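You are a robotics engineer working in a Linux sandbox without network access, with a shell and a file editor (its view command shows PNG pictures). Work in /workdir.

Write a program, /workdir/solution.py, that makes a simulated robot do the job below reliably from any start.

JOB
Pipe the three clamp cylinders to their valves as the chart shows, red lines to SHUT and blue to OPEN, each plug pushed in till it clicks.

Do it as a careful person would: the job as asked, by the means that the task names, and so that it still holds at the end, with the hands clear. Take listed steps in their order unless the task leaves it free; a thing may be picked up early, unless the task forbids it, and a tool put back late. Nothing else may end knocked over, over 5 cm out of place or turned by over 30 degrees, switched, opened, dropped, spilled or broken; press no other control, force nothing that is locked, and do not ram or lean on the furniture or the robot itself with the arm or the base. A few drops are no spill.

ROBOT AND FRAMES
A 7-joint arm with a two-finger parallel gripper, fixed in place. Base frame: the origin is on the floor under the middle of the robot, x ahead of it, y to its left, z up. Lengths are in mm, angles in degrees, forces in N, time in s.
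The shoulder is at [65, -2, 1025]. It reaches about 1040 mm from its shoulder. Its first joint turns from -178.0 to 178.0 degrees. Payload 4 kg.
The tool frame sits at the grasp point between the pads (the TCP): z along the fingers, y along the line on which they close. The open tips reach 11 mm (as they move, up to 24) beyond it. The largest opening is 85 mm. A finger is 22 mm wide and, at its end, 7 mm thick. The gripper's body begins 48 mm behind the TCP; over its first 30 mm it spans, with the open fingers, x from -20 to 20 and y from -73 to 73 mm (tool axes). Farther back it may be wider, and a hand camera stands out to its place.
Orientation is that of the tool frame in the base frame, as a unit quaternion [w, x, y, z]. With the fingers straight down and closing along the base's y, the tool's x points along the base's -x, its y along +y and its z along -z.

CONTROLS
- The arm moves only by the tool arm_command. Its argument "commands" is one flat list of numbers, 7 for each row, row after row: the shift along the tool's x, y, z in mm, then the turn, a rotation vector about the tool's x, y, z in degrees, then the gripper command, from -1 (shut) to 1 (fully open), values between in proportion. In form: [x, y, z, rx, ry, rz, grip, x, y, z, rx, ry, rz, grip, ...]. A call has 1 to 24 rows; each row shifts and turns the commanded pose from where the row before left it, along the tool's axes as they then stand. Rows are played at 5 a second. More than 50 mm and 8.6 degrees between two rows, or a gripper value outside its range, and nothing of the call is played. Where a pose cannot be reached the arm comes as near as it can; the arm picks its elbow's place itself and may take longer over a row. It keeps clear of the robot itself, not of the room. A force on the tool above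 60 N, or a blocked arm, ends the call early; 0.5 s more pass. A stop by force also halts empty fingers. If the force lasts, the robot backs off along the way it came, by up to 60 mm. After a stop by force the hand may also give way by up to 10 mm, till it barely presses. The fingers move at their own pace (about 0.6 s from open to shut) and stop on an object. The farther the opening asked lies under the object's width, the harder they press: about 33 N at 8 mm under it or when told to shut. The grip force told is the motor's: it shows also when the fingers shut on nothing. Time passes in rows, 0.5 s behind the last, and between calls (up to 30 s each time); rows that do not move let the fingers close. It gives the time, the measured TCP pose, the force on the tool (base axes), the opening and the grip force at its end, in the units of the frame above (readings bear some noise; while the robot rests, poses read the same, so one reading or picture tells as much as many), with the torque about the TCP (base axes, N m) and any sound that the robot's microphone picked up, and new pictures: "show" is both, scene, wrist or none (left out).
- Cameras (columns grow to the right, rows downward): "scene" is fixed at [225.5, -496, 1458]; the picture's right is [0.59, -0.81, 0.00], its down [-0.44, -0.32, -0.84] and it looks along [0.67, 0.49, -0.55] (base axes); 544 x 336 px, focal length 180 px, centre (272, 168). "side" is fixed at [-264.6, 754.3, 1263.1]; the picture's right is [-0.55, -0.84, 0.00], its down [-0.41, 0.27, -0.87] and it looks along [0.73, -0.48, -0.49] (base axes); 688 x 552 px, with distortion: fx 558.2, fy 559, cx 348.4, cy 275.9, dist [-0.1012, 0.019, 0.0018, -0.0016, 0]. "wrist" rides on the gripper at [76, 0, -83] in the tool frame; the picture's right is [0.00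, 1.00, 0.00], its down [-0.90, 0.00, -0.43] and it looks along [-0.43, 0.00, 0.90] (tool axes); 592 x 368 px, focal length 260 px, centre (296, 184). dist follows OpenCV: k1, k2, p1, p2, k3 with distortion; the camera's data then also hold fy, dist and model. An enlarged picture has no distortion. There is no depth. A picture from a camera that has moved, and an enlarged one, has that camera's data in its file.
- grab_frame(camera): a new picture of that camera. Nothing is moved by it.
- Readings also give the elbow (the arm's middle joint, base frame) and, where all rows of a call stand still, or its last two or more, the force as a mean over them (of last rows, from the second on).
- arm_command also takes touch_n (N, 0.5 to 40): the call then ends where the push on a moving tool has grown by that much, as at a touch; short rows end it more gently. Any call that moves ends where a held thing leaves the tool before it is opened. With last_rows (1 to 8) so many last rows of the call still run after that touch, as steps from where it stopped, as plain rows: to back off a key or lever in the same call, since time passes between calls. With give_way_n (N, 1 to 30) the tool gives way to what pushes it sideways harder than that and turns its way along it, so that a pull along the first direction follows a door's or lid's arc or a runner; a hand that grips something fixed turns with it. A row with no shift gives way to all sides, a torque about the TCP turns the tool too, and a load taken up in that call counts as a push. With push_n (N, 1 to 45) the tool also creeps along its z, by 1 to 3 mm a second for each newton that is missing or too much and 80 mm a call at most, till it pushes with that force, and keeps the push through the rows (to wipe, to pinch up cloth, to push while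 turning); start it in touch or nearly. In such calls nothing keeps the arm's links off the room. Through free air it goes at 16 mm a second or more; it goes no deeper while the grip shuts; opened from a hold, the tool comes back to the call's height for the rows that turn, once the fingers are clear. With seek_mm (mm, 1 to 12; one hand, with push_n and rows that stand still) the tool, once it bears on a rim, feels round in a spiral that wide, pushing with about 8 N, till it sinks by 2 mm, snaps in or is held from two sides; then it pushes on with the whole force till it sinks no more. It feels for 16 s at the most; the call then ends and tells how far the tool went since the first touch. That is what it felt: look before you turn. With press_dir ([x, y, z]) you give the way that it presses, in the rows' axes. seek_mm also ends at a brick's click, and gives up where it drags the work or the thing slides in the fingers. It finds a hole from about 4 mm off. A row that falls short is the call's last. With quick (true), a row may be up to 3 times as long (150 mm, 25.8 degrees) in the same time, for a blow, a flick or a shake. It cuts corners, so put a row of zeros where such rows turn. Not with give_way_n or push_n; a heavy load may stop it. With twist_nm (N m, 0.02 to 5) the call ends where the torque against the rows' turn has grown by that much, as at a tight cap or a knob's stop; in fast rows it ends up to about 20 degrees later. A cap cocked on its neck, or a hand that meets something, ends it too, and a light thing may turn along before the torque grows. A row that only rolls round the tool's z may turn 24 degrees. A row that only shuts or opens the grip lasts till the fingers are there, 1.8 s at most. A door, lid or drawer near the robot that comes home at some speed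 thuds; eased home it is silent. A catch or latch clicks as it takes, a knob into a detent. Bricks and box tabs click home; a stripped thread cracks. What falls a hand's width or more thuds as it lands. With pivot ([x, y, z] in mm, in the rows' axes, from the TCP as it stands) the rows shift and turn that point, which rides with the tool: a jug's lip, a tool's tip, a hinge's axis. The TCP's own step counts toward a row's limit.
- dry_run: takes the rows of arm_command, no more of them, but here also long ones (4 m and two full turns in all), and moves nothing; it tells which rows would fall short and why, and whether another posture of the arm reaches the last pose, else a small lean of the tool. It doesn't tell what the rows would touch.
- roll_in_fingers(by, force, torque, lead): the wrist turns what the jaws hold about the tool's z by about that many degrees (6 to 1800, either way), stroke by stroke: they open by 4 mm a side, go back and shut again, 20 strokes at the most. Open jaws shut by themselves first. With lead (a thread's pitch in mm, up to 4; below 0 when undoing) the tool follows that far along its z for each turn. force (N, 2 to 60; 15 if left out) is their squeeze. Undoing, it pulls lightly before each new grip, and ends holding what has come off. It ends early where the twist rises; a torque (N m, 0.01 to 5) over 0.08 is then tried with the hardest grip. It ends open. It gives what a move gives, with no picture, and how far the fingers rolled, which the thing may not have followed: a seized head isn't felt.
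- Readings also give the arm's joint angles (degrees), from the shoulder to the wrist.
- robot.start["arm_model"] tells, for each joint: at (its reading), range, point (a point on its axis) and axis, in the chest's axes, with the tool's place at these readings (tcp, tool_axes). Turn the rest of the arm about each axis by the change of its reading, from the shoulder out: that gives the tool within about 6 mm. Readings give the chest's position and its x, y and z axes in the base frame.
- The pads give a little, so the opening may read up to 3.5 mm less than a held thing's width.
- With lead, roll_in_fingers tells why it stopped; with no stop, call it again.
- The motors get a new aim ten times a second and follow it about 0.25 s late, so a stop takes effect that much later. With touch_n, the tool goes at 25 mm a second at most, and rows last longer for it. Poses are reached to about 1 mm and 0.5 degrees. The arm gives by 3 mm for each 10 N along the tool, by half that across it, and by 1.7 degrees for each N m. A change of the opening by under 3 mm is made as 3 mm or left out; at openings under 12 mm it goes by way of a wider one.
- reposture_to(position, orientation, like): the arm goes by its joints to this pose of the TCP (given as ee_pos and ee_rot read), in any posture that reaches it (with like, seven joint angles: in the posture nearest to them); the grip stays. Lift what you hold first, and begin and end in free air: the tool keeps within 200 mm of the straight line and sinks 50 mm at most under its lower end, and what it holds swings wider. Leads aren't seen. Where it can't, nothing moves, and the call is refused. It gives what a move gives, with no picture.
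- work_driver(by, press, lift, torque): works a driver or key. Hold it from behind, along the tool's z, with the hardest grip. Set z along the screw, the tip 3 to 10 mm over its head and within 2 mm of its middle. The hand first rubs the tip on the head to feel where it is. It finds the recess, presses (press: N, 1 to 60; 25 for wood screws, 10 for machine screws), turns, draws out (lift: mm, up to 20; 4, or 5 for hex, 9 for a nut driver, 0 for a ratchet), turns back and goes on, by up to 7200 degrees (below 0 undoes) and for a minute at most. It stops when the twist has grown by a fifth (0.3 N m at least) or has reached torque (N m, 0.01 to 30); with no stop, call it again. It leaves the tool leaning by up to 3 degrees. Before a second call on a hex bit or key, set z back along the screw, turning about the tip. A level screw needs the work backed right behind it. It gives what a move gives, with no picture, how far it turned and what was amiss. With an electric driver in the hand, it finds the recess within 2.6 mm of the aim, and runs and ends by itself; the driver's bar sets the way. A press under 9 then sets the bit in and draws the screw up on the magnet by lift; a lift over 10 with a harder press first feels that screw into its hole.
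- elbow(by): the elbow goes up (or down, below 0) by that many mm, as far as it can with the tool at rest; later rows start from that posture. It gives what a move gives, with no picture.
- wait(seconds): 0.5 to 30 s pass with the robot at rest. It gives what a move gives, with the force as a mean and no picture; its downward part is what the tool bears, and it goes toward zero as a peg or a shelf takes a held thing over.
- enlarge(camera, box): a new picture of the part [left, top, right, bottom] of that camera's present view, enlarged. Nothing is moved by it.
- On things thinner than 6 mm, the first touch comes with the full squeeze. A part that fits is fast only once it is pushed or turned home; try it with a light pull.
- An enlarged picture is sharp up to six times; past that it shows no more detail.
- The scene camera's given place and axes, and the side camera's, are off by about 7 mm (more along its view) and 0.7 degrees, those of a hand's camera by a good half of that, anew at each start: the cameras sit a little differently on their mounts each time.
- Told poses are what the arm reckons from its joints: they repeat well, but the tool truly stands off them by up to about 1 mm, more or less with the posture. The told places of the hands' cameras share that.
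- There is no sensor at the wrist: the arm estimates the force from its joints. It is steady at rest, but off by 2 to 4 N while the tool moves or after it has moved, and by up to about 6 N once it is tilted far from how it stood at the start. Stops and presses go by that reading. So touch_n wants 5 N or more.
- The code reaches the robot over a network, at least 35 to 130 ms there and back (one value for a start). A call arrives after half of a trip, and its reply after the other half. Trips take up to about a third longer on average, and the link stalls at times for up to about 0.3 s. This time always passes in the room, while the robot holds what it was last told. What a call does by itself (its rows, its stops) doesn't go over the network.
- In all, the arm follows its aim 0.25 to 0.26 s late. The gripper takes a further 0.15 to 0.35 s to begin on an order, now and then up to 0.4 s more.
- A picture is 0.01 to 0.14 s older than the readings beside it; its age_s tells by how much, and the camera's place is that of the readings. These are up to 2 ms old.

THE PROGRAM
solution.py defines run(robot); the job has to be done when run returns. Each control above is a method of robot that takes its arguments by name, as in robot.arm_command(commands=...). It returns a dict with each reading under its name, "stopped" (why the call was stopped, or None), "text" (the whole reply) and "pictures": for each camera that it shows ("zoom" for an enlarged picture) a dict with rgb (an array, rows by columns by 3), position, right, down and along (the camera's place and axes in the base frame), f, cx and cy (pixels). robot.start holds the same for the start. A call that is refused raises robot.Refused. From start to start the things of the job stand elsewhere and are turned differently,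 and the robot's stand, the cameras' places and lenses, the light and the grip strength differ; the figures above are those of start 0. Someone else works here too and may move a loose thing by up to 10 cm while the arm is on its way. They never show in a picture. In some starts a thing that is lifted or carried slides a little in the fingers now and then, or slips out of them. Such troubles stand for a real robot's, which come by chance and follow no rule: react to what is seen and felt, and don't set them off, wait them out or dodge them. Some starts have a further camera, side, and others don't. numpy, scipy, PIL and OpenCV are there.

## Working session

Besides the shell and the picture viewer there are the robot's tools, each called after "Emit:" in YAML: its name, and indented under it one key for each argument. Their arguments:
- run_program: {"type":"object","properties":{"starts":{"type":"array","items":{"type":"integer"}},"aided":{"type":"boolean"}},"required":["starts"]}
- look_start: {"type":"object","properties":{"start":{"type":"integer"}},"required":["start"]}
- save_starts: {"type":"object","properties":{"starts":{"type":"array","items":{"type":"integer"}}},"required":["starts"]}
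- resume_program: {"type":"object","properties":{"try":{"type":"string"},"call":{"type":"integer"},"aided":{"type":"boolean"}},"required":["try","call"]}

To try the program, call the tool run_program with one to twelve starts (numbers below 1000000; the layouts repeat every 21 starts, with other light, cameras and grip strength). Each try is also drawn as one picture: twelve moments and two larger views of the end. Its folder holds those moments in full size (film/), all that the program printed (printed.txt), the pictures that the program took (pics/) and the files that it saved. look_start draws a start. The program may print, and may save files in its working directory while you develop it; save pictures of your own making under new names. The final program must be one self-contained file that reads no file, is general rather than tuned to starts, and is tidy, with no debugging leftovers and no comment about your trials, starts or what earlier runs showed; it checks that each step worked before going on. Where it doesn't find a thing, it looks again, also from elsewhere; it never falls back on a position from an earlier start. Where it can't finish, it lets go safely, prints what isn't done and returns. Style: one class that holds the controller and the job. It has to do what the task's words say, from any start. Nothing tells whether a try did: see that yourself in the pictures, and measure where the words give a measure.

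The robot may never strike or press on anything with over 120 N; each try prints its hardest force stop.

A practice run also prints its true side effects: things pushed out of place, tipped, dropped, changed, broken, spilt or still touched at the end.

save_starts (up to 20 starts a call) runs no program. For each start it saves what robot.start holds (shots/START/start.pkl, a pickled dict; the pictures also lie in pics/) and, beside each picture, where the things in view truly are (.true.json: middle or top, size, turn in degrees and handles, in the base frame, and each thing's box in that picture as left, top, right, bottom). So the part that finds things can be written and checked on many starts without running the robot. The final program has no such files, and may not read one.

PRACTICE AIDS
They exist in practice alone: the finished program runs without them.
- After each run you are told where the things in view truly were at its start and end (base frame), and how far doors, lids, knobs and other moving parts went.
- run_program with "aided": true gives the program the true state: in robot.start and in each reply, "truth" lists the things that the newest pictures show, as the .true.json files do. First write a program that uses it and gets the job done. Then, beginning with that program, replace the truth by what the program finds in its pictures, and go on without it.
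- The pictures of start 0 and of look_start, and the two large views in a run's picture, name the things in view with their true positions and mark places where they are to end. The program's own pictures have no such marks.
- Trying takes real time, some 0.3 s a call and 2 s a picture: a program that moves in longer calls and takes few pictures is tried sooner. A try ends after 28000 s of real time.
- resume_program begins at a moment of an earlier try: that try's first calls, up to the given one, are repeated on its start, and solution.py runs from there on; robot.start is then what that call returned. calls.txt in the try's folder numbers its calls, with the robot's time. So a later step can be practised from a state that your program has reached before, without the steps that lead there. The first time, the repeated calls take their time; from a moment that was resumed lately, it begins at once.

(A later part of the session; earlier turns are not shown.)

View /workdir/dev/v.png

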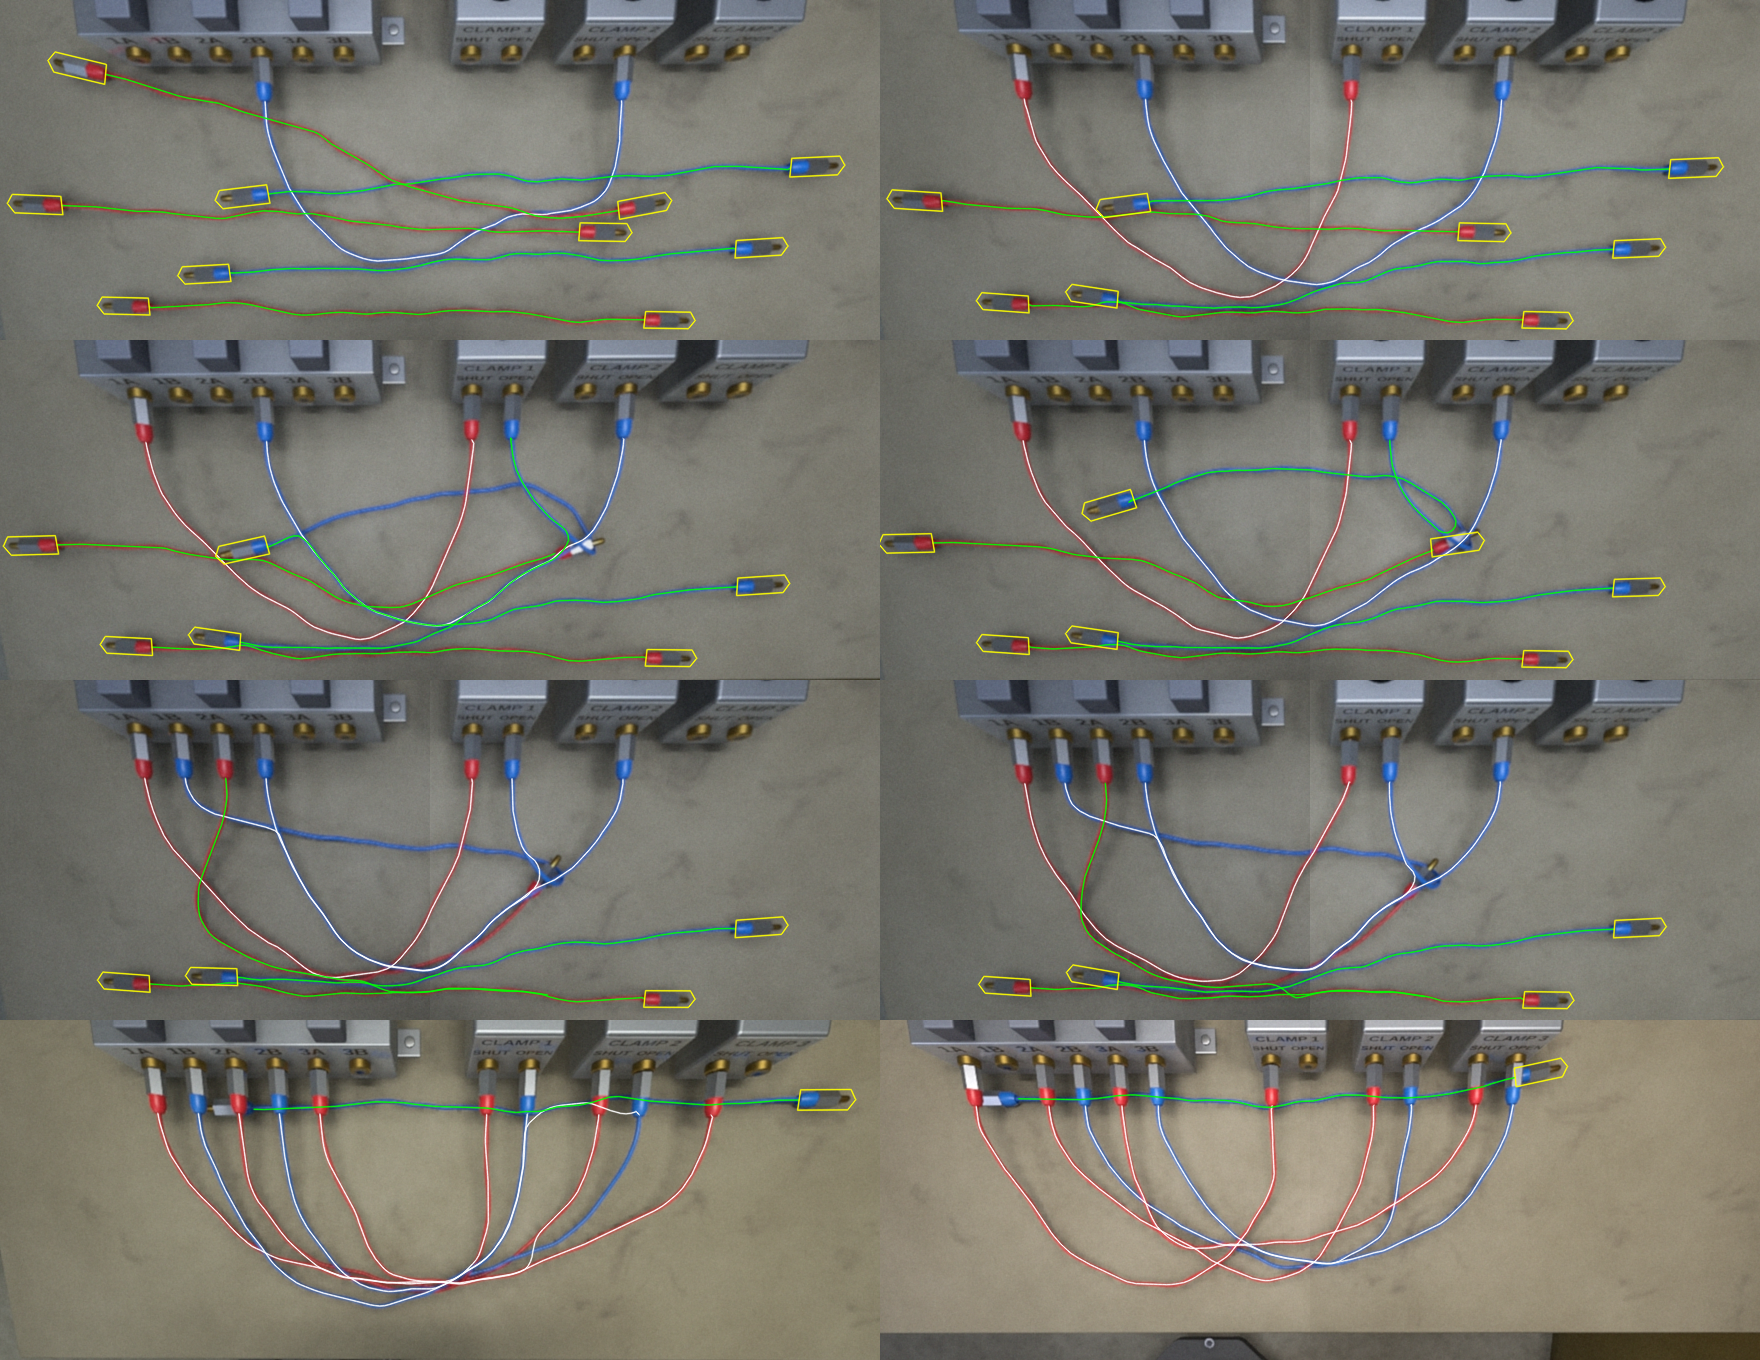

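```bash
cd /workdir; wc -l dev/parts/*.py; cat dev/parts/00_head.py dev/parts/10_arm.py dev/parts/20_cam.py
```

```text
  131 dev/parts/00_head.py
  188 dev/parts/10_arm.py
   64 dev/parts/20_cam.py
  152 dev/parts/30_ports.py
  201 dev/parts/40_lines.py
  167 dev/parts/50_plan.py
  228 dev/parts/60_act.py
  133 dev/parts/70_job.py
 1264 total
"""Pipe three clamp cylinders to their valves with six push-in air lines.

The hand camera finds the twelve ports and is calibrated on them.  Then, again and again, the
bench is surveyed from above, the lines are traced from plug to plug, and one plug is either
made free to be gripped or carried to its port and pushed in till its click is heard.

Lengths are in mm, angles in degrees, forces in N.  A heading is an angle about the upright.
"""
import re
from collections import Counter
from itertools import combinations
from types import SimpleNamespace as Record

import cv2
import numpy as np
from scipy.ndimage import map_coordinates
from scipy.optimize import least_squares
from scipy.spatial import cKDTree
from scipy.spatial.transform import Rotation

RED, BLUE, BRASS = range(3)

# The chart, in the order in which the valve ports and the clamp ports stand from left to right.
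CHART = (("1A", "clamp 1 SHUT", RED), ("1B", "clamp 1 OPEN", BLUE),
         ("2A", "clamp 2 SHUT", RED), ("2B", "clamp 2 OPEN", BLUE),
         ("3A", "clamp 3 SHUT", RED), ("3B", "clamp 3 OPEN", BLUE))

# The parts.
PORT_PITCH = 36.0       # between the ports of one block
PORT_HEIGHT = 40.0      # of a port's axis over the bench
COLLAR = 8.0            # a port's collar stands out this far from its block
PLUG_HALF = 24.0        # from a plug's middle to its nose, and to its tail
PLUG_AXIS = 7.0         # height of a lying plug's axis
SEATED = 10.0           # a seated plug's middle is this far in front of the collar
BOOT = 9.7              # a plug's coloured boot begins this far behind its middle
HOSE_AXIS = 2.3         # height of a lying hose's axis
HOSE_LENGTH = 533.0

# The hand.
FINGER_REACH = 23.5     # of the nearly shut fingers beyond the TCP
FINGER_HALF = 11.0
FINGER_THICK = 7.0
TILT = 15.0             # the fingers lean this far toward the nose of the plug they hold
CLEAR_ROWS = 222        # picture rows above the open fingers


def grip_of(opening, widths, tilt=0.0, lean=0.0, turn=0.0, tips=0.0, back=0.0):
    """A way to grip: the opening before and the widths that prove it; how the hand tilts along the thing,
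    leans away from the jig and is turned; how high its tips are and how far back from the thing's middle."""
    return Record(opening=opening, widths=widths, tilt=tilt, lean=lean, turn=turn, tips=tips, back=back)


# Only the firm grip can plug in.  The others shift a line: by a plug, over hoses or beside the jig, or by its hose.
FIRM = grip_of(23.0, (13.3, 17.0), tilt=TILT, back=3.2)
LOOSE_GRIPS = [grip_of(23.0, (11.0, 19.0), tips=4.8, turn=turn) for turn in (0, 180)] \
    + [grip_of(20.5, (9.0, 19.0), tilt=tilt, lean=lean, turn=turn, back=tilt / 5 * (1 if turn else -1))
       for tilt, lean in ((0, 14), (0, 21), (20, 0), (20, 14), (32, 0), (0, 27), (18, 21)) for turn in (0, 180)]
PINCHES = [grip_of(14.0, (1.0, 7.0), tilt=tilt, turn=turn) for tilt in (8, 20) for turn in (0, 180)]

SNAG = 9.0              # a pull that tells that a line is caught
SURE = 10.0             # the least margin by which two plugs count as ends of one line

# Camera places for a survey: right of the first port, beyond the collars, over the bench.
SURVEY_STATIONS = ((245, -145, 455), (330, -170, 500), (130, -170, 500), (245, -110, 560))

UP = np.array([0.0, 0.0, 1.0])
# The axis of a firmly held plug and the tip of its nose, in the tool's frame.
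HELD_AXIS = np.array([np.cos(np.radians(TILT)), 0.0, np.sin(np.radians(TILT))])
HELD_NOSE = np.array([-0.4, 0.0, 20.4]) + (PLUG_HALF + FIRM.back) * HELD_AXIS


def unit(vector):
    return vector / np.linalg.norm(vector)


def wrap(angle):
    return (angle + 180.0) % 360.0 - 180.0


def ahead(heading):
    return np.array([np.cos(np.radians(heading)), np.sin(np.radians(heading)), 0.0])


def heading_of(vector):
    return float(np.degrees(np.arctan2(vector[1], vector[0])))


def tool_axes(heading, tilt):
    """Tool axes as columns: the camera toward the heading, the fingers leaning that way."""
    cos, sin = np.cos(np.radians(tilt)), np.sin(np.radians(tilt))
    x, z = ahead(heading) * cos + UP * sin, ahead(heading) * sin - UP * cos
    return np.column_stack([x, np.cross(z, x), z])


def grid(*values):
    """All combinations of the values, as rows."""
    return np.stack(np.meshgrid(*values, indexing="ij"), -1).reshape(-1, len(values)).astype(float)


def placed(points, poses):
    """Points of a thing's own frame (ahead, left, up) for each (x, y, z, heading) pose of the thing."""
    poses = np.asarray(poses)[..., None, :]
    cos, sin = np.cos(np.radians(poses[..., 3])), np.sin(np.radians(poses[..., 3]))
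    along, left, up = np.asarray(points, float).T
    return poses[..., :3] + np.stack(np.broadcast_arrays(along * cos - left * sin, along * sin + left * cos, up), -1)


def relative(points, pose):
    """Points as (ahead, left) of an (x, y, z, heading) pose."""
    return (points - pose[:3]) @ np.column_stack([ahead(pose[3]), ahead(pose[3] + 90)])


def disc(radius):
    return cv2.getStructuringElement(cv2.MORPH_ELLIPSE, (2 * radius + 1, 2 * radius + 1))


def sample(image, points):
    """Values of an image at (column, row) points, zero outside it."""
    return map_coordinates(image, [points[..., 1], points[..., 0]], order=1)


def tints(rgb, bench):
    """How red, blue and brassy each pixel is (0 to 1), with the bench's colour taken as grey."""
    image = cv2.GaussianBlur(rgb.astype(np.float32), (0, 0), 0.6) * np.float32(bench.mean() / bench)
    r, g, b = np.moveaxis(image, 2, 0)
    total = r + g + b + 30
    red = (r - g - np.abs(g - b)) / total
    blue = (b - r) / total
    brass = (g - b - 1.5 * np.maximum(0, r - g - 0.9 * (g - b))) / total
    return np.clip(np.dstack([(red - 0.03) / 0.2, (blue - 0.13) / 0.2, (brass - 0.02) / 0.12]), 0, 1)


def spaced(path, count):
    """So many points, evenly spread along a path."""
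    run = np.r_[0, np.cumsum(np.linalg.norm(np.diff(path, axis=0), axis=1))]
    return np.column_stack([np.interp(np.linspace(0, run[-1], count), run, values) for values in path.T])


def relax(chains, anchors, held, drag):
    """Springy chains on a rough plane, after their held nodes have been drawn toward anchors."""
    count = chains.shape[1]
    links = np.diff(chains, axis=1)
    lengths = np.linalg.norm(links, axis=2, keepdims=True)
    state = np.hstack([chains[:, 0], np.unwrap(np.arctan2(links[..., 1], links[..., 0]))])
    bends = np.diff(np.eye(count + 1)[2:], axis=0)
    stiffness, before = 600.0 * bends.T @ bends, np.tri(count, count - 1, -1)
    nodes, jacobian = chains, np.zeros((len(chains), count, 2, count + 1))
    jacobian[..., :2] = np.eye(2)
    for least in np.geomspace(8, 0.3, 5):
        friction = drag / np.maximum(np.linalg.norm(nodes - chains, axis=2), least)
        forces = friction[..., None] * (chains - nodes) + 50.0 * held[:, None] * (anchors - nodes)
        jacobian[:, :, 0, 2:], jacobian[:, :, 1, 2:] = -before * links[:, None, :, 1], before * links[:, None, :, 0]
        flat = jacobian.reshape(len(chains), 2 * count, -1)
        weighted = np.repeat(friction + 50.0 * held, 2, axis=1)[..., None] * flat
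        loads = forces.reshape(len(chains), 1, -1) @ flat - (state @ stiffness)[:, None]
        state = state + np.linalg.solve(stiffness + flat.transpose(0, 2, 1) @ weighted, loads.transpose(0, 2, 1))[..., 0]
        links = lengths * np.stack([np.cos(state[:, 2:]), np.sin(state[:, 2:])], -1)
        nodes = state[:, None, :2] + before @ links
    return nodes


class PipingJob:
    """The controller and the job."""

    def __init__(self, robot):
        self.robot = robot
        self.reply = robot.start
        self.opening = 85.0
        model = robot.start["arm_model"]
        chest = np.array(robot.start["chest position"], float)
        self.joint_zero = np.array(model["at"], float)
        self.joint_range = np.array(model["range"], float)
        self.joint_points = np.array(model["point"], float) + chest
        self.joint_axes = np.array([unit(np.array(axis, float)) for axis in model["axis"]])
        self.tool_zero = np.array(model["tcp"], float) + chest, np.array(model["tool_axes"], float).T
        self.shoulder = self.joint_points[1]
        wrist = robot.start["pictures"]["wrist"]
        self.lens = Record(f=wrist["f"], centre=np.array([wrist["cx"], wrist["cy"]]),
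                           size=np.array(wrist["rgb"].shape[1::-1]),
                           place=self.axes.T @ (wrist["position"] - self.position),
                           axes=self.axes.T @ np.column_stack([wrist[k] for k in ("right", "down", "along")]))
        self.mount = np.zeros(6)            # the camera's true shift and turn on its mount
        self.bench_colour = np.ones(3)
        self.bench = self.shoulder[2] - 300.0   # height of the bench: a guess until it is measured
        self.ports = None                   # middles of the twelve bores, from left to right
        self.heading = None                 # of a plug going into a port
        self.plugged = set()                # ports that hold a plug
        self.latched = set()                # those of them whose plug has clicked home
        self.clicked = False                # whether a click was heard since the last push began
        self.work_area = None               # part of the bench where the plugs were first seen
        self.mishaps = []                   # (pose, grip) of grips that went wrong
        self.given_up = []                  # poses from which a plug had to be shifted
        self.labels = []                    # (plug, label): plugs of one line bear the same label
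        self.inspections = Counter()        # how often a port seemed to have lost its plug

    # ------------------------------------------------------------------ the arm

    @property
    def position(self):
        return np.array(self.reply["ee_pos"], float)

    @property
    def axes(self):
        w, x, y, z = self.reply["ee_rot"]
        return Rotation.from_quat([x, y, z, w]).as_matrix()

    @property
    def force(self):
        return np.array(self.reply["wrist_force"], float)

    def posture(self, position, axes):
        """Joint angles that reach a pose with the elbow up and room to spare, or None."""
        bearing = heading_of(position - self.joint_points[0])
        joints = np.array([bearing, 35, 0, 90, 0, 50, wrap(heading_of(axes[:, 0]) - bearing)], float)
        free = [0, 1, 3, 4, 5, 6]
        for _ in range(25):
            turn, shift, points, directions = np.eye(3), np.zeros(3), [], []
            steps = Rotation.from_rotvec(self.joint_axes * np.radians(joints - self.joint_zero)[:, None])
            for step, point, axis in zip(steps.as_matrix(), self.joint_points, self.joint_axes):
                points.append(turn @ point + shift)
                directions.append(turn @ axis)
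                turn, shift = turn @ step, shift + turn @ (point - step @ point)
            tcp = turn @ self.tool_zero[0] + shift
            twist = Rotation.from_matrix(axes @ (turn @ self.tool_zero[1]).T).as_rotvec()
            error = np.r_[position - tcp, 300 * twist]
            if np.linalg.norm(error) < 0.5:
                inside = np.all(np.abs(joints - self.joint_range.mean(1)) < np.ptp(self.joint_range, axis=1) / 2 - 6)
                return joints if inside and joints[3] > 16 else None
            jacobian = np.hstack([np.cross(directions, tcp - np.array(points)), 300 * np.array(directions)]).T[:, free]
            change = np.degrees(np.linalg.solve(jacobian.T @ jacobian + 25 * np.eye(6), jacobian.T @ error))
            joints[free] += change * min(1.0, 25 / np.abs(change).max())
        return None

    def within_reach(self, position, axes):
        """A position, drawn in toward the shoulder as far as the arm needs to reach it."""
        places = position + np.outer(range(0, 250, 10), unit((self.shoulder - position) * [1, 1, 0]))
        return next((place for place in places if self.posture(place, axes) is not None), position)

    def play(self, rows, **options):
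        """Play rows of shift and turn at the present opening, until they end or the arm is stopped."""
        grip = float(np.clip(self.opening / 42.5 - 1, -1, 1))
        for first in range(0, len(rows), 24):
            commands = [float(value) for row in rows[first:first + 24] for value in (*row, grip)]
            self.reply = self.robot.arm_command(commands=commands, **options)
            self.clicked |= re.search(r"heard.*(snap|click)", self.reply["text"]) is not None
            if self.reply["stopped"]:
                return False
        return True

    def travel(self, *poses, step=40.0, opening=None, **options):
        """Go through free air along (position, axes) poses; tell whether the last was reached."""
        if opening is not None:
            self.opening = opening
        rows, position, axes = [], self.position, self.axes
        for goal, goal_axes in poses:
            turn = Rotation.from_matrix(axes.T @ goal_axes).as_rotvec()
            count = max(1, int(np.ceil(max(np.linalg.norm(goal - position) / step,
                                           np.degrees(np.linalg.norm(turn)) / 7.5))))
            for _ in range(count):
                rows.append([*(axes.T @ (goal - position) / count), *np.degrees(turn / count)])
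                axes = axes @ Rotation.from_rotvec(turn / count).as_matrix()
            position = goal
        played = self.play(rows + [[0.0] * 6], **options)
        askew = np.degrees(Rotation.from_matrix(self.axes.T @ axes).magnitude())
        return played and np.linalg.norm(self.position - position) < 8 and askew < 3

    def settle(self, position, axes):
        """Go to a pose near by as exactly as the arm can."""
        for _ in range(3):
            if not self.travel((position, axes), step=20):
                return False
            if np.linalg.norm(self.position - position) < 0.7:
                break
        return True

    def shift(self, vector, step=20.0, still=1, **options):
        """Shift the commanded pose, in touch with things or not; False if the arm was stopped."""
        count = max(1, int(np.ceil(np.linalg.norm(vector) / step)))
        return self.play([[*(self.axes.T @ vector / count), 0, 0, 0]] * count + [[0.0] * 6] * still, **options)

    def set_opening(self, opening):
        self.opening = opening
        self.play([[0.0] * 6])
        return self.reply["grip_width"]

    def swing(self, position, axes):
        """Poses on the way to a pose that turn the hand the way its last joint allows."""
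        base = self.joint_points[0]
        bearings = [heading_of(point - base) for point in (self.position, position)]
        headings = [heading_of(frame[:, 1]) + 90 for frame in (self.axes, axes)]
        rolls = [wrap(heading - bearing) for heading, bearing in zip(headings, bearings)]
        turn = rolls[1] - rolls[0] + wrap(bearings[1] - bearings[0])
        spin, start = UP * np.radians(turn), Rotation.from_matrix(self.axes)
        rest = ((Rotation.from_rotvec(spin) * start).inv() * Rotation.from_matrix(axes)).as_rotvec()
        return [(self.position + (position - self.position) * part,
                 (Rotation.from_rotvec(spin * part) * start * Rotation.from_rotvec(rest * part)).as_matrix())
                for part in (1 / 3, 2 / 3, 1)]

    def fly(self, position, axes, opening=None):
        """Take the empty hand, high over the jig, to a pose and leave the arm in an easy posture."""
        if opening is not None:
            self.opening = opening
        joints = self.posture(position, axes)
        if joints is None:
            return False
        if self.travel(*self.swing(position, axes), step=48) and \
                np.abs(joints - self.reply["joint angles"]).max() < 40:
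            return True
        return self.reposture(position, axes, joints)

    def reposture(self, position, axes, joints):
        x, y, z, w = Rotation.from_matrix(axes).as_quat()
        try:
            self.reply = self.robot.reposture_to(position=[float(v) for v in position], orientation=[w, x, y, z],
                                                 like=[float(v) for v in joints])
        except self.robot.Refused:
            return False
        return np.linalg.norm(self.position - position) < 8

    # ------------------------------------------------------------------ the camera

    def camera(self, place, axes, mount=None):
        """True place and axes of the hand camera, from the told ones."""
        mount = self.mount if mount is None else mount
        return place + axes @ mount[:3], axes @ Rotation.from_rotvec(np.radians(mount[3:])).as_matrix()

    def view_of(self, picture):
        return Record(rgb=picture["rgb"], tints=tints(picture["rgb"], self.bench_colour), f=picture["f"],
                      centre=np.array([picture["cx"], picture["cy"]]) - 0.5, place=np.array(picture["position"]),
                      axes=np.column_stack([picture[k] for k in ("right", "down", "along")]))

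    def project(self, view, points, mount=None):
        place, axes = self.camera(view.place, view.axes, mount)
        local = (points - place) @ axes
        return view.centre + view.f * local[..., :2] / np.maximum(local[..., 2:], 1e-3)

    def on_level(self, view, pixels, height):
        """Where the rays of these pixels meet a level plane."""
        place, axes = self.camera(view.place, view.axes)
        rays = np.concatenate([(pixels - view.centre) / view.f, np.ones_like(pixels[..., :1])], -1) @ axes.T
        return place + rays * (height - place[2]) / rays[..., 2:]

    def look(self, points=None, margin=0.0):
        """A new view: the whole picture, or the part that shows these points, enlarged."""
        if points is None:
            return self.view_of(self.robot.grab_frame(camera="wrist")["pictures"]["wrist"])
        now = Record(f=self.lens.f, centre=self.lens.centre, place=self.position + self.axes @ self.lens.place,
                     axes=self.axes @ self.lens.axes)
        points = np.reshape(points, (-1, 1, 3)) + margin * np.vstack([now.axes.T[:2], -now.axes.T[:2]])
        pixels = np.clip(self.project(now, points.reshape(-1, 3)), 0, self.lens.size)
        return self.enlarged(pixels.min(0), pixels.max(0))

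    def enlarged(self, low, high):
        size = self.lens.size * np.clip(np.max((high - low) / self.lens.size), 1 / 6, 0.98)
        low = np.clip((low + high - size) / 2, 0, self.lens.size - size)
        reply = self.robot.enlarge(camera="wrist", box=[int(round(v)) for v in (*low, *(low + size))])
        return self.view_of(reply["pictures"]["zoom"])

    def joined(self, left, right):
        """One view out of two that were enlarged alike, side by side."""
        offset = int(round(left.centre[0] - right.centre[0]))
        seam = (offset + left.rgb.shape[1]) // 2
        both = Record(**vars(left))
        both.rgb = np.hstack([left.rgb[:, :seam], right.rgb[:, seam - offset:]])
        both.tints = tints(both.rgb, self.bench_colour)
        return both

    def read(self, view, tint, points):
        """One tint of a view at points in space."""
        return sample(view.tints[..., tint], self.project(view, points))

    def flatten(self, view, corner, across, down, shape):
        """The view as it lies on a plane: pixel (column, row) is at corner + column * across + row * down."""
        place, axes = self.camera(view.place, view.axes)
        lens = np.array([[view.f, 0, view.centre[0]], [0, view.f, view.centre[1]], [0, 0, 1]])
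        warp = lens @ axes.T @ np.column_stack([across, down, corner - place])
        return cv2.warpPerspective(np.float32(view.rgb), warp, shape, flags=cv2.INTER_LINEAR | cv2.WARP_INVERSE_MAP)

    def camera_pose(self, place, heading, tilt=TILT):
        """The tool pose that puts the camera at a place."""
        axes = tool_axes(heading, tilt)
        return place - axes @ self.lens.place, axes
```

```bash
cd /workdir; cat dev/parts/40_lines.py
```

```text
    # ------------------------------------------------------------------ plugs and hoses

    def plug_scores(self, view, colour, poses):
        """How well a plug, seen from above, fits at each pose: a coloured boot, a grey body, a brass nose."""
        def mean(tint, along, left, up):
            return self.read(view, tint, placed(grid(along, left, [up]), poses)).mean(-1)

        boot = (mean(colour, np.arange(-22, -10, 1.5), [-3, 0, 3], 5) + mean(colour, [-17, -14, -11], [-5.5, 5.5], 2)) / 2
        nose = mean(BRASS, np.arange(12, 24, 1.5), [-2.2, 0, 2.2], 2)
        body = mean(colour, [-9.3, -8, -6, -3, 0, 3, 6], [-4, 0, 4], 6)
        by_boot = mean(colour, [-22, -19, -16, -13], [-8.5, 8.5], 0)
        by_nose = mean(BRASS, [12, 15, 18, 21], [-5, 5], 0) + mean(BRASS, [25, 26.5, 28], [-2, 0, 2], 0)
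        return boot * (1 + nose) - 0.8 * body - 0.3 * by_boot - 0.4 * by_nose

    def fit_plug(self, view, colour, pose, spans):
        """The best fitting plug about a pose, sought within ever smaller spans."""
        for span in spans:
            steps = np.linspace(-span, span, 5)
            poses = pose + grid(steps, steps, [0], 3 * steps)
            scores = self.plug_scores(view, colour, poses)
            pose = poses[np.argmax(scores)]
        return Record(colour=colour, pose=pose, score=scores.max(), port=None)

    def plugs_in(self, view):
        """The plugs that lie on the bench in a view, the surest first."""
        level = self.bench + PLUG_AXIS
        per_mm = view.f / (view.place[2] - level)
        fits = []
        for tint, blur, least, behind in ((RED, 3.5, 0.6, -16.0), (BLUE, 3.5, 0.6, -16.0), (BRASS, 2.0, 0.15, 17.0)):
            image = cv2.GaussianBlur(view.tints[..., tint], (0, 0), blur * per_mm)
            peaks = (image > least) & (image >= cv2.dilate(image, disc(int(5 * per_mm))))
            _, _, _, middles = cv2.connectedComponentsWithStats(peaks.astype(np.uint8))
            for spot in self.on_level(view, middles[1:], level):
                right, forward, _ = self.in_jig(spot)
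                if not (-450 < right < 1000 and -480 < forward < 120):
                    continue
                poses = np.array([[*(spot - ahead(heading) * behind), heading] for heading in range(0, 360, 8)])
                for colour in (RED, BLUE) if tint == BRASS else (tint,):
                    scores = self.plug_scores(view, colour, poses)
                    if scores.max() > 0.4:
                        fits.append(self.fit_plug(view, colour, poses[np.argmax(scores)], (3, 1.2)))
        plugs, parts = [], [[-16, 0, 0], [17, 0, 0]]
        for plug in sorted(fits, key=lambda fit: -fit.score):
            if plug.score > 0.8 and not self.is_on_jig(view, plug) and all(
                    np.all(np.linalg.norm(placed(parts, other.pose) - placed(parts, plug.pose), axis=1) > (10, 6))
                    for other in plugs):
                plugs.append(plug)
        return plugs

    def in_jig(self, points):
        """Points as (right of the first port, beyond the collars' faces, over the bench)."""
        axes = np.column_stack([ahead(self.heading - 90), ahead(self.heading), UP])
        return (points - self.ports[0]) @ axes + UP * PORT_HEIGHT

    def trace(self, view, plug, others, taken=()):
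        """Follow a plug's hose in all the ways it may run, rather not along paths that are taken;
        give the cost and the path to each other plug, and last to wherever it seems to end."""
        level, step = self.bench + HOSE_AXIS, 5.0
        own = np.minimum(cv2.GaussianBlur(view.tints[..., plug.colour], (0, 0), 0.8) / 0.85, 1.0)
        most = cv2.polylines(np.ones_like(own), [np.int32(self.project(view, path) + 0.5) for path in taken],
                             False, 0.65, int(5.5 * view.f / (view.place[2] - level)))
        cover = cv2.dilate(view.tints[..., 1 - plug.colour], disc(2))
        toll = 2.5 * (1 - np.maximum(np.minimum(own, most), 0.6 * cover)) ** 2
        tails = self.on_level(view, self.project(view, placed([[-PLUG_HALF, 0, 0]], [p.pose for p in (plug, *others)])),
                              level)[:, 0]
        bends = np.array([0, 4, -4, 10, -10, 18, -18, 30, -30])
        points, headings, costs = tails[:1], np.array([plug.pose[3] + 180.0]), np.zeros(1)
        history, best = [(points, np.zeros(1, int))], [(np.inf, 0, 0)] * len(others)
        for count in range(1, int((HOSE_LENGTH + 70) / step)):
            parents = np.repeat(np.arange(len(points)), len(bends))
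            headings = (headings[:, None] + bends).ravel()
            costs = (costs[:, None] + (bends / 18.0) ** 2 * (0.3 if count < 3 else 1)).ravel()
            stride = step * np.column_stack([np.cos(np.radians(headings)), np.sin(np.radians(headings)), 0 * headings])
            points = points[parents] + stride
            for spot in (points, points - stride / 2):
                costs = costs + (2.5 - sample(2.5 - toll, self.project(view, spot))) / 2
            order = np.argsort(costs)
            cells = np.round(np.column_stack([points[order, :2] / 1.5, headings[order] % 360 / 8])) @ [1e6, 1e2, 1]
            order = order[np.sort(np.unique(cells, return_index=True)[1])]
            regions = np.round(points[order, :2] / 20) @ [1e3, 1]
            by_region = np.argsort(regions, kind="stable")
            rank = np.arange(len(order)) - np.searchsorted(regions[by_region], regions[by_region])
            order = order[np.sort(by_region[rank < 30])][:450]
            points, headings, costs = points[order], headings[order], costs[order]
            history.append((points, parents[order]))
            if count == int(HOSE_LENGTH / step):
                free_end = costs[0], count, 0
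            for index, (other, tail) in enumerate(zip(others, tails[1:])):
                gaps = np.linalg.norm(tail - points, axis=1)
                slack = 4.0 if plug.port is None and other.port is None else 14.0
                excess = np.abs(count * step + gaps - HOSE_LENGTH) / slack
                totals = costs + np.minimum(excess ** 2 / 2, 2 * excess) + (np.maximum(gaps - 4, 0) / 2) ** 2 \
                    + (wrap(headings - other.pose[3]) / 35) ** 2
                if totals.min() < best[index][0]:
                    best[index] = totals.min(), count, int(np.argmin(totals))
        found = []
        for (cost, count, index), path in zip([*best, free_end], [*([tail] for tail in tails[1:]), []]):
            for points, parents in history[count::-1]:
                path.append(points[index])
                index = parents[index]
            found.append((min(cost, 150.0), np.array(path[::-1])))
        return found

    def seated_plug(self, port):
        pose = np.array([*(self.ports[port] - ahead(self.heading) * SEATED), self.heading])
        return Record(colour=CHART[port % 6][2], pose=pose, port=port)

    def is_on_jig(self, view, plug):
        """Whether a plug that seems to lie on the bench is made of a seated plug's boot or of a collar."""
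        boot, nose = self.project(view, placed([[-16, 0, 0], [17, 0, 0]], plug.pose))
        parts = [(boot, placed([[-16, 0, 0]], self.seated_plug(port).pose)[0]) for port in self.plugged] \
            + [(nose, port + ahead(self.heading) * COLLAR / 2) for port in self.ports]
        return any(np.linalg.norm(self.project(view, part) - seen) < 11 * view.f / np.linalg.norm(part - view.place)
                   for seen, part in parts)

    def label_of(self, plug):
        """The label of the plug that was last seen in the same place, or None."""
        return next((label for known, label in self.labels if known.colour == plug.colour
                     and np.linalg.norm((known.pose - plug.pose)[:3]) < 15
                     and abs(wrap(known.pose[3] - plug.pose[3])) < 25), None)

    def lines_in(self, view, ends, single, taken):
        """Pair the ends of one colour, leaving one single at a price.

        A line's margin tells how much worse the best pairing without it is.  A single end gets
        a hidden mate, where its hose seems to stop.
        """
        traces, labels = {}, [self.label_of(end) for end in ends]
        for i, end in enumerate(ends):
            rest = [k for k in range(len(ends)) if k != i]
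            traces.update(zip([(i, k) for k in (*rest, i)], self.trace(view, end, [ends[k] for k in rest], taken)))

        def price(a, b):
            memory = 0 if None in (labels[a], labels[b]) else -8 if labels[a] is labels[b] else 8
            return min(traces[a, b][0], traces[b, a][0]) + memory

        def pairings(rest):
            if not rest:
                yield 0.0, ()
                return
            first, others = rest[0], rest[1:]
            for cost, pairs in pairings(others):
                yield cost + single, (*pairs, (first, first))
            for other in others:
                if ends[first].port is None or ends[other].port is None:
                    for cost, pairs in pairings([k for k in others if k != other]):
                        yield cost + price(first, other), (*pairs, (first, other))

        ranked = sorted(pairings(list(range(len(ends)))))
        lines = []
        for pair in ranked[0][1]:
            a, b = min(pair, pair[::-1], key=lambda way: traces[way][0])
            path = traces[a, b][1]
            if a == b:
                way = unit(path[-1] - path[-4])
                mate, margin = Record(colour=ends[a].colour, port=None, score=0.0,
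                                      pose=np.array([*(path[-1] + way * PLUG_HALF), heading_of(way)])), 0.0
            else:
                mate, margin = ends[b], next(cost for cost, pairs in ranked if pair not in pairs) - ranked[0][0]
            label = object()
            ends[a].label, ends[b].label = (label, label) if margin > SURE else (labels[a], labels[b])
            lines.append(Record(ends=(ends[a], mate), path=path, margin=margin))
        return lines

    def survey(self, station):
        """Look over the bench from above and find the lines that are not yet piped, or None."""
        right, forward, height = SURVEY_STATIONS[station % len(SURVEY_STATIONS)]
        place = self.ports[0] + ahead(self.heading - 90) * right + ahead(self.heading) * forward \
            + UP * (height - PORT_HEIGHT)
        if not self.fly(*self.camera_pose(place, self.heading), opening=85.0):
            return None
        width, rows = self.lens.size[0], CLEAR_ROWS
        tile = rows * width / self.lens.size[1]
        return self.scene_in(self.joined(self.enlarged(np.array([0, 0]), np.array([tile, rows])),
                                         self.enlarged(np.array([width - tile, 0]), np.array([width, rows]))))

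    def scene_in(self, view):
        """The loose plugs, the open lines, the loops of the piped ones and the ports that have lost their plugs."""
        scene, plugs, ends = Record(view=view, plugs=[], lines=[], hoses=self.hoses_in(view)), self.plugs_in(view), []
        seated = {port: self.seated_plug(port) for port in sorted(self.plugged)}
        scene.emptied = [port for port, plug in seated.items() if self.read(
            view, plug.colour, placed(grid([-19, -16, -13], [-2, 0, 2], [3]), plug.pose)).mean() < 0.4]
        scene.loops = {pair: self.trace(view, seated[pair], [seated[pair + 6]])[0][1]
                       for pair in range(6) if {pair, pair + 6} <= self.plugged}
        for colour in (RED, BLUE):
            loops = [path for pair, path in scene.loops.items() if CHART[pair][2] == colour]
            halves = [plug for port, plug in seated.items() if plug.colour == colour and port % 6 not in scene.loops]
            if len(loops) < 3:
                loose = [plug for plug in plugs if plug.colour == colour][:7 - 2 * len(loops) - len(halves)]
                scene.plugs += loose
                scene.lines += self.lines_in(view, halves + loose, 25.0 if len(loops) < 2 else 90.0, loops)
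                ends += halves + loose
        self.labels = [(end, end.label) for end in ends]
        return scene

    def hoses_in(self, view):
        """The points of the bench that look covered by a hose or a boot."""
        stride = max(1, int(view.f / (view.place[2] - self.bench)))
        rows, columns = np.nonzero(view.tints[::stride, ::stride, :2].max(-1) > 0.5)
        return self.on_level(view, stride * np.column_stack([columns, rows]).astype(float), self.bench + HOSE_AXIS + 1)
```

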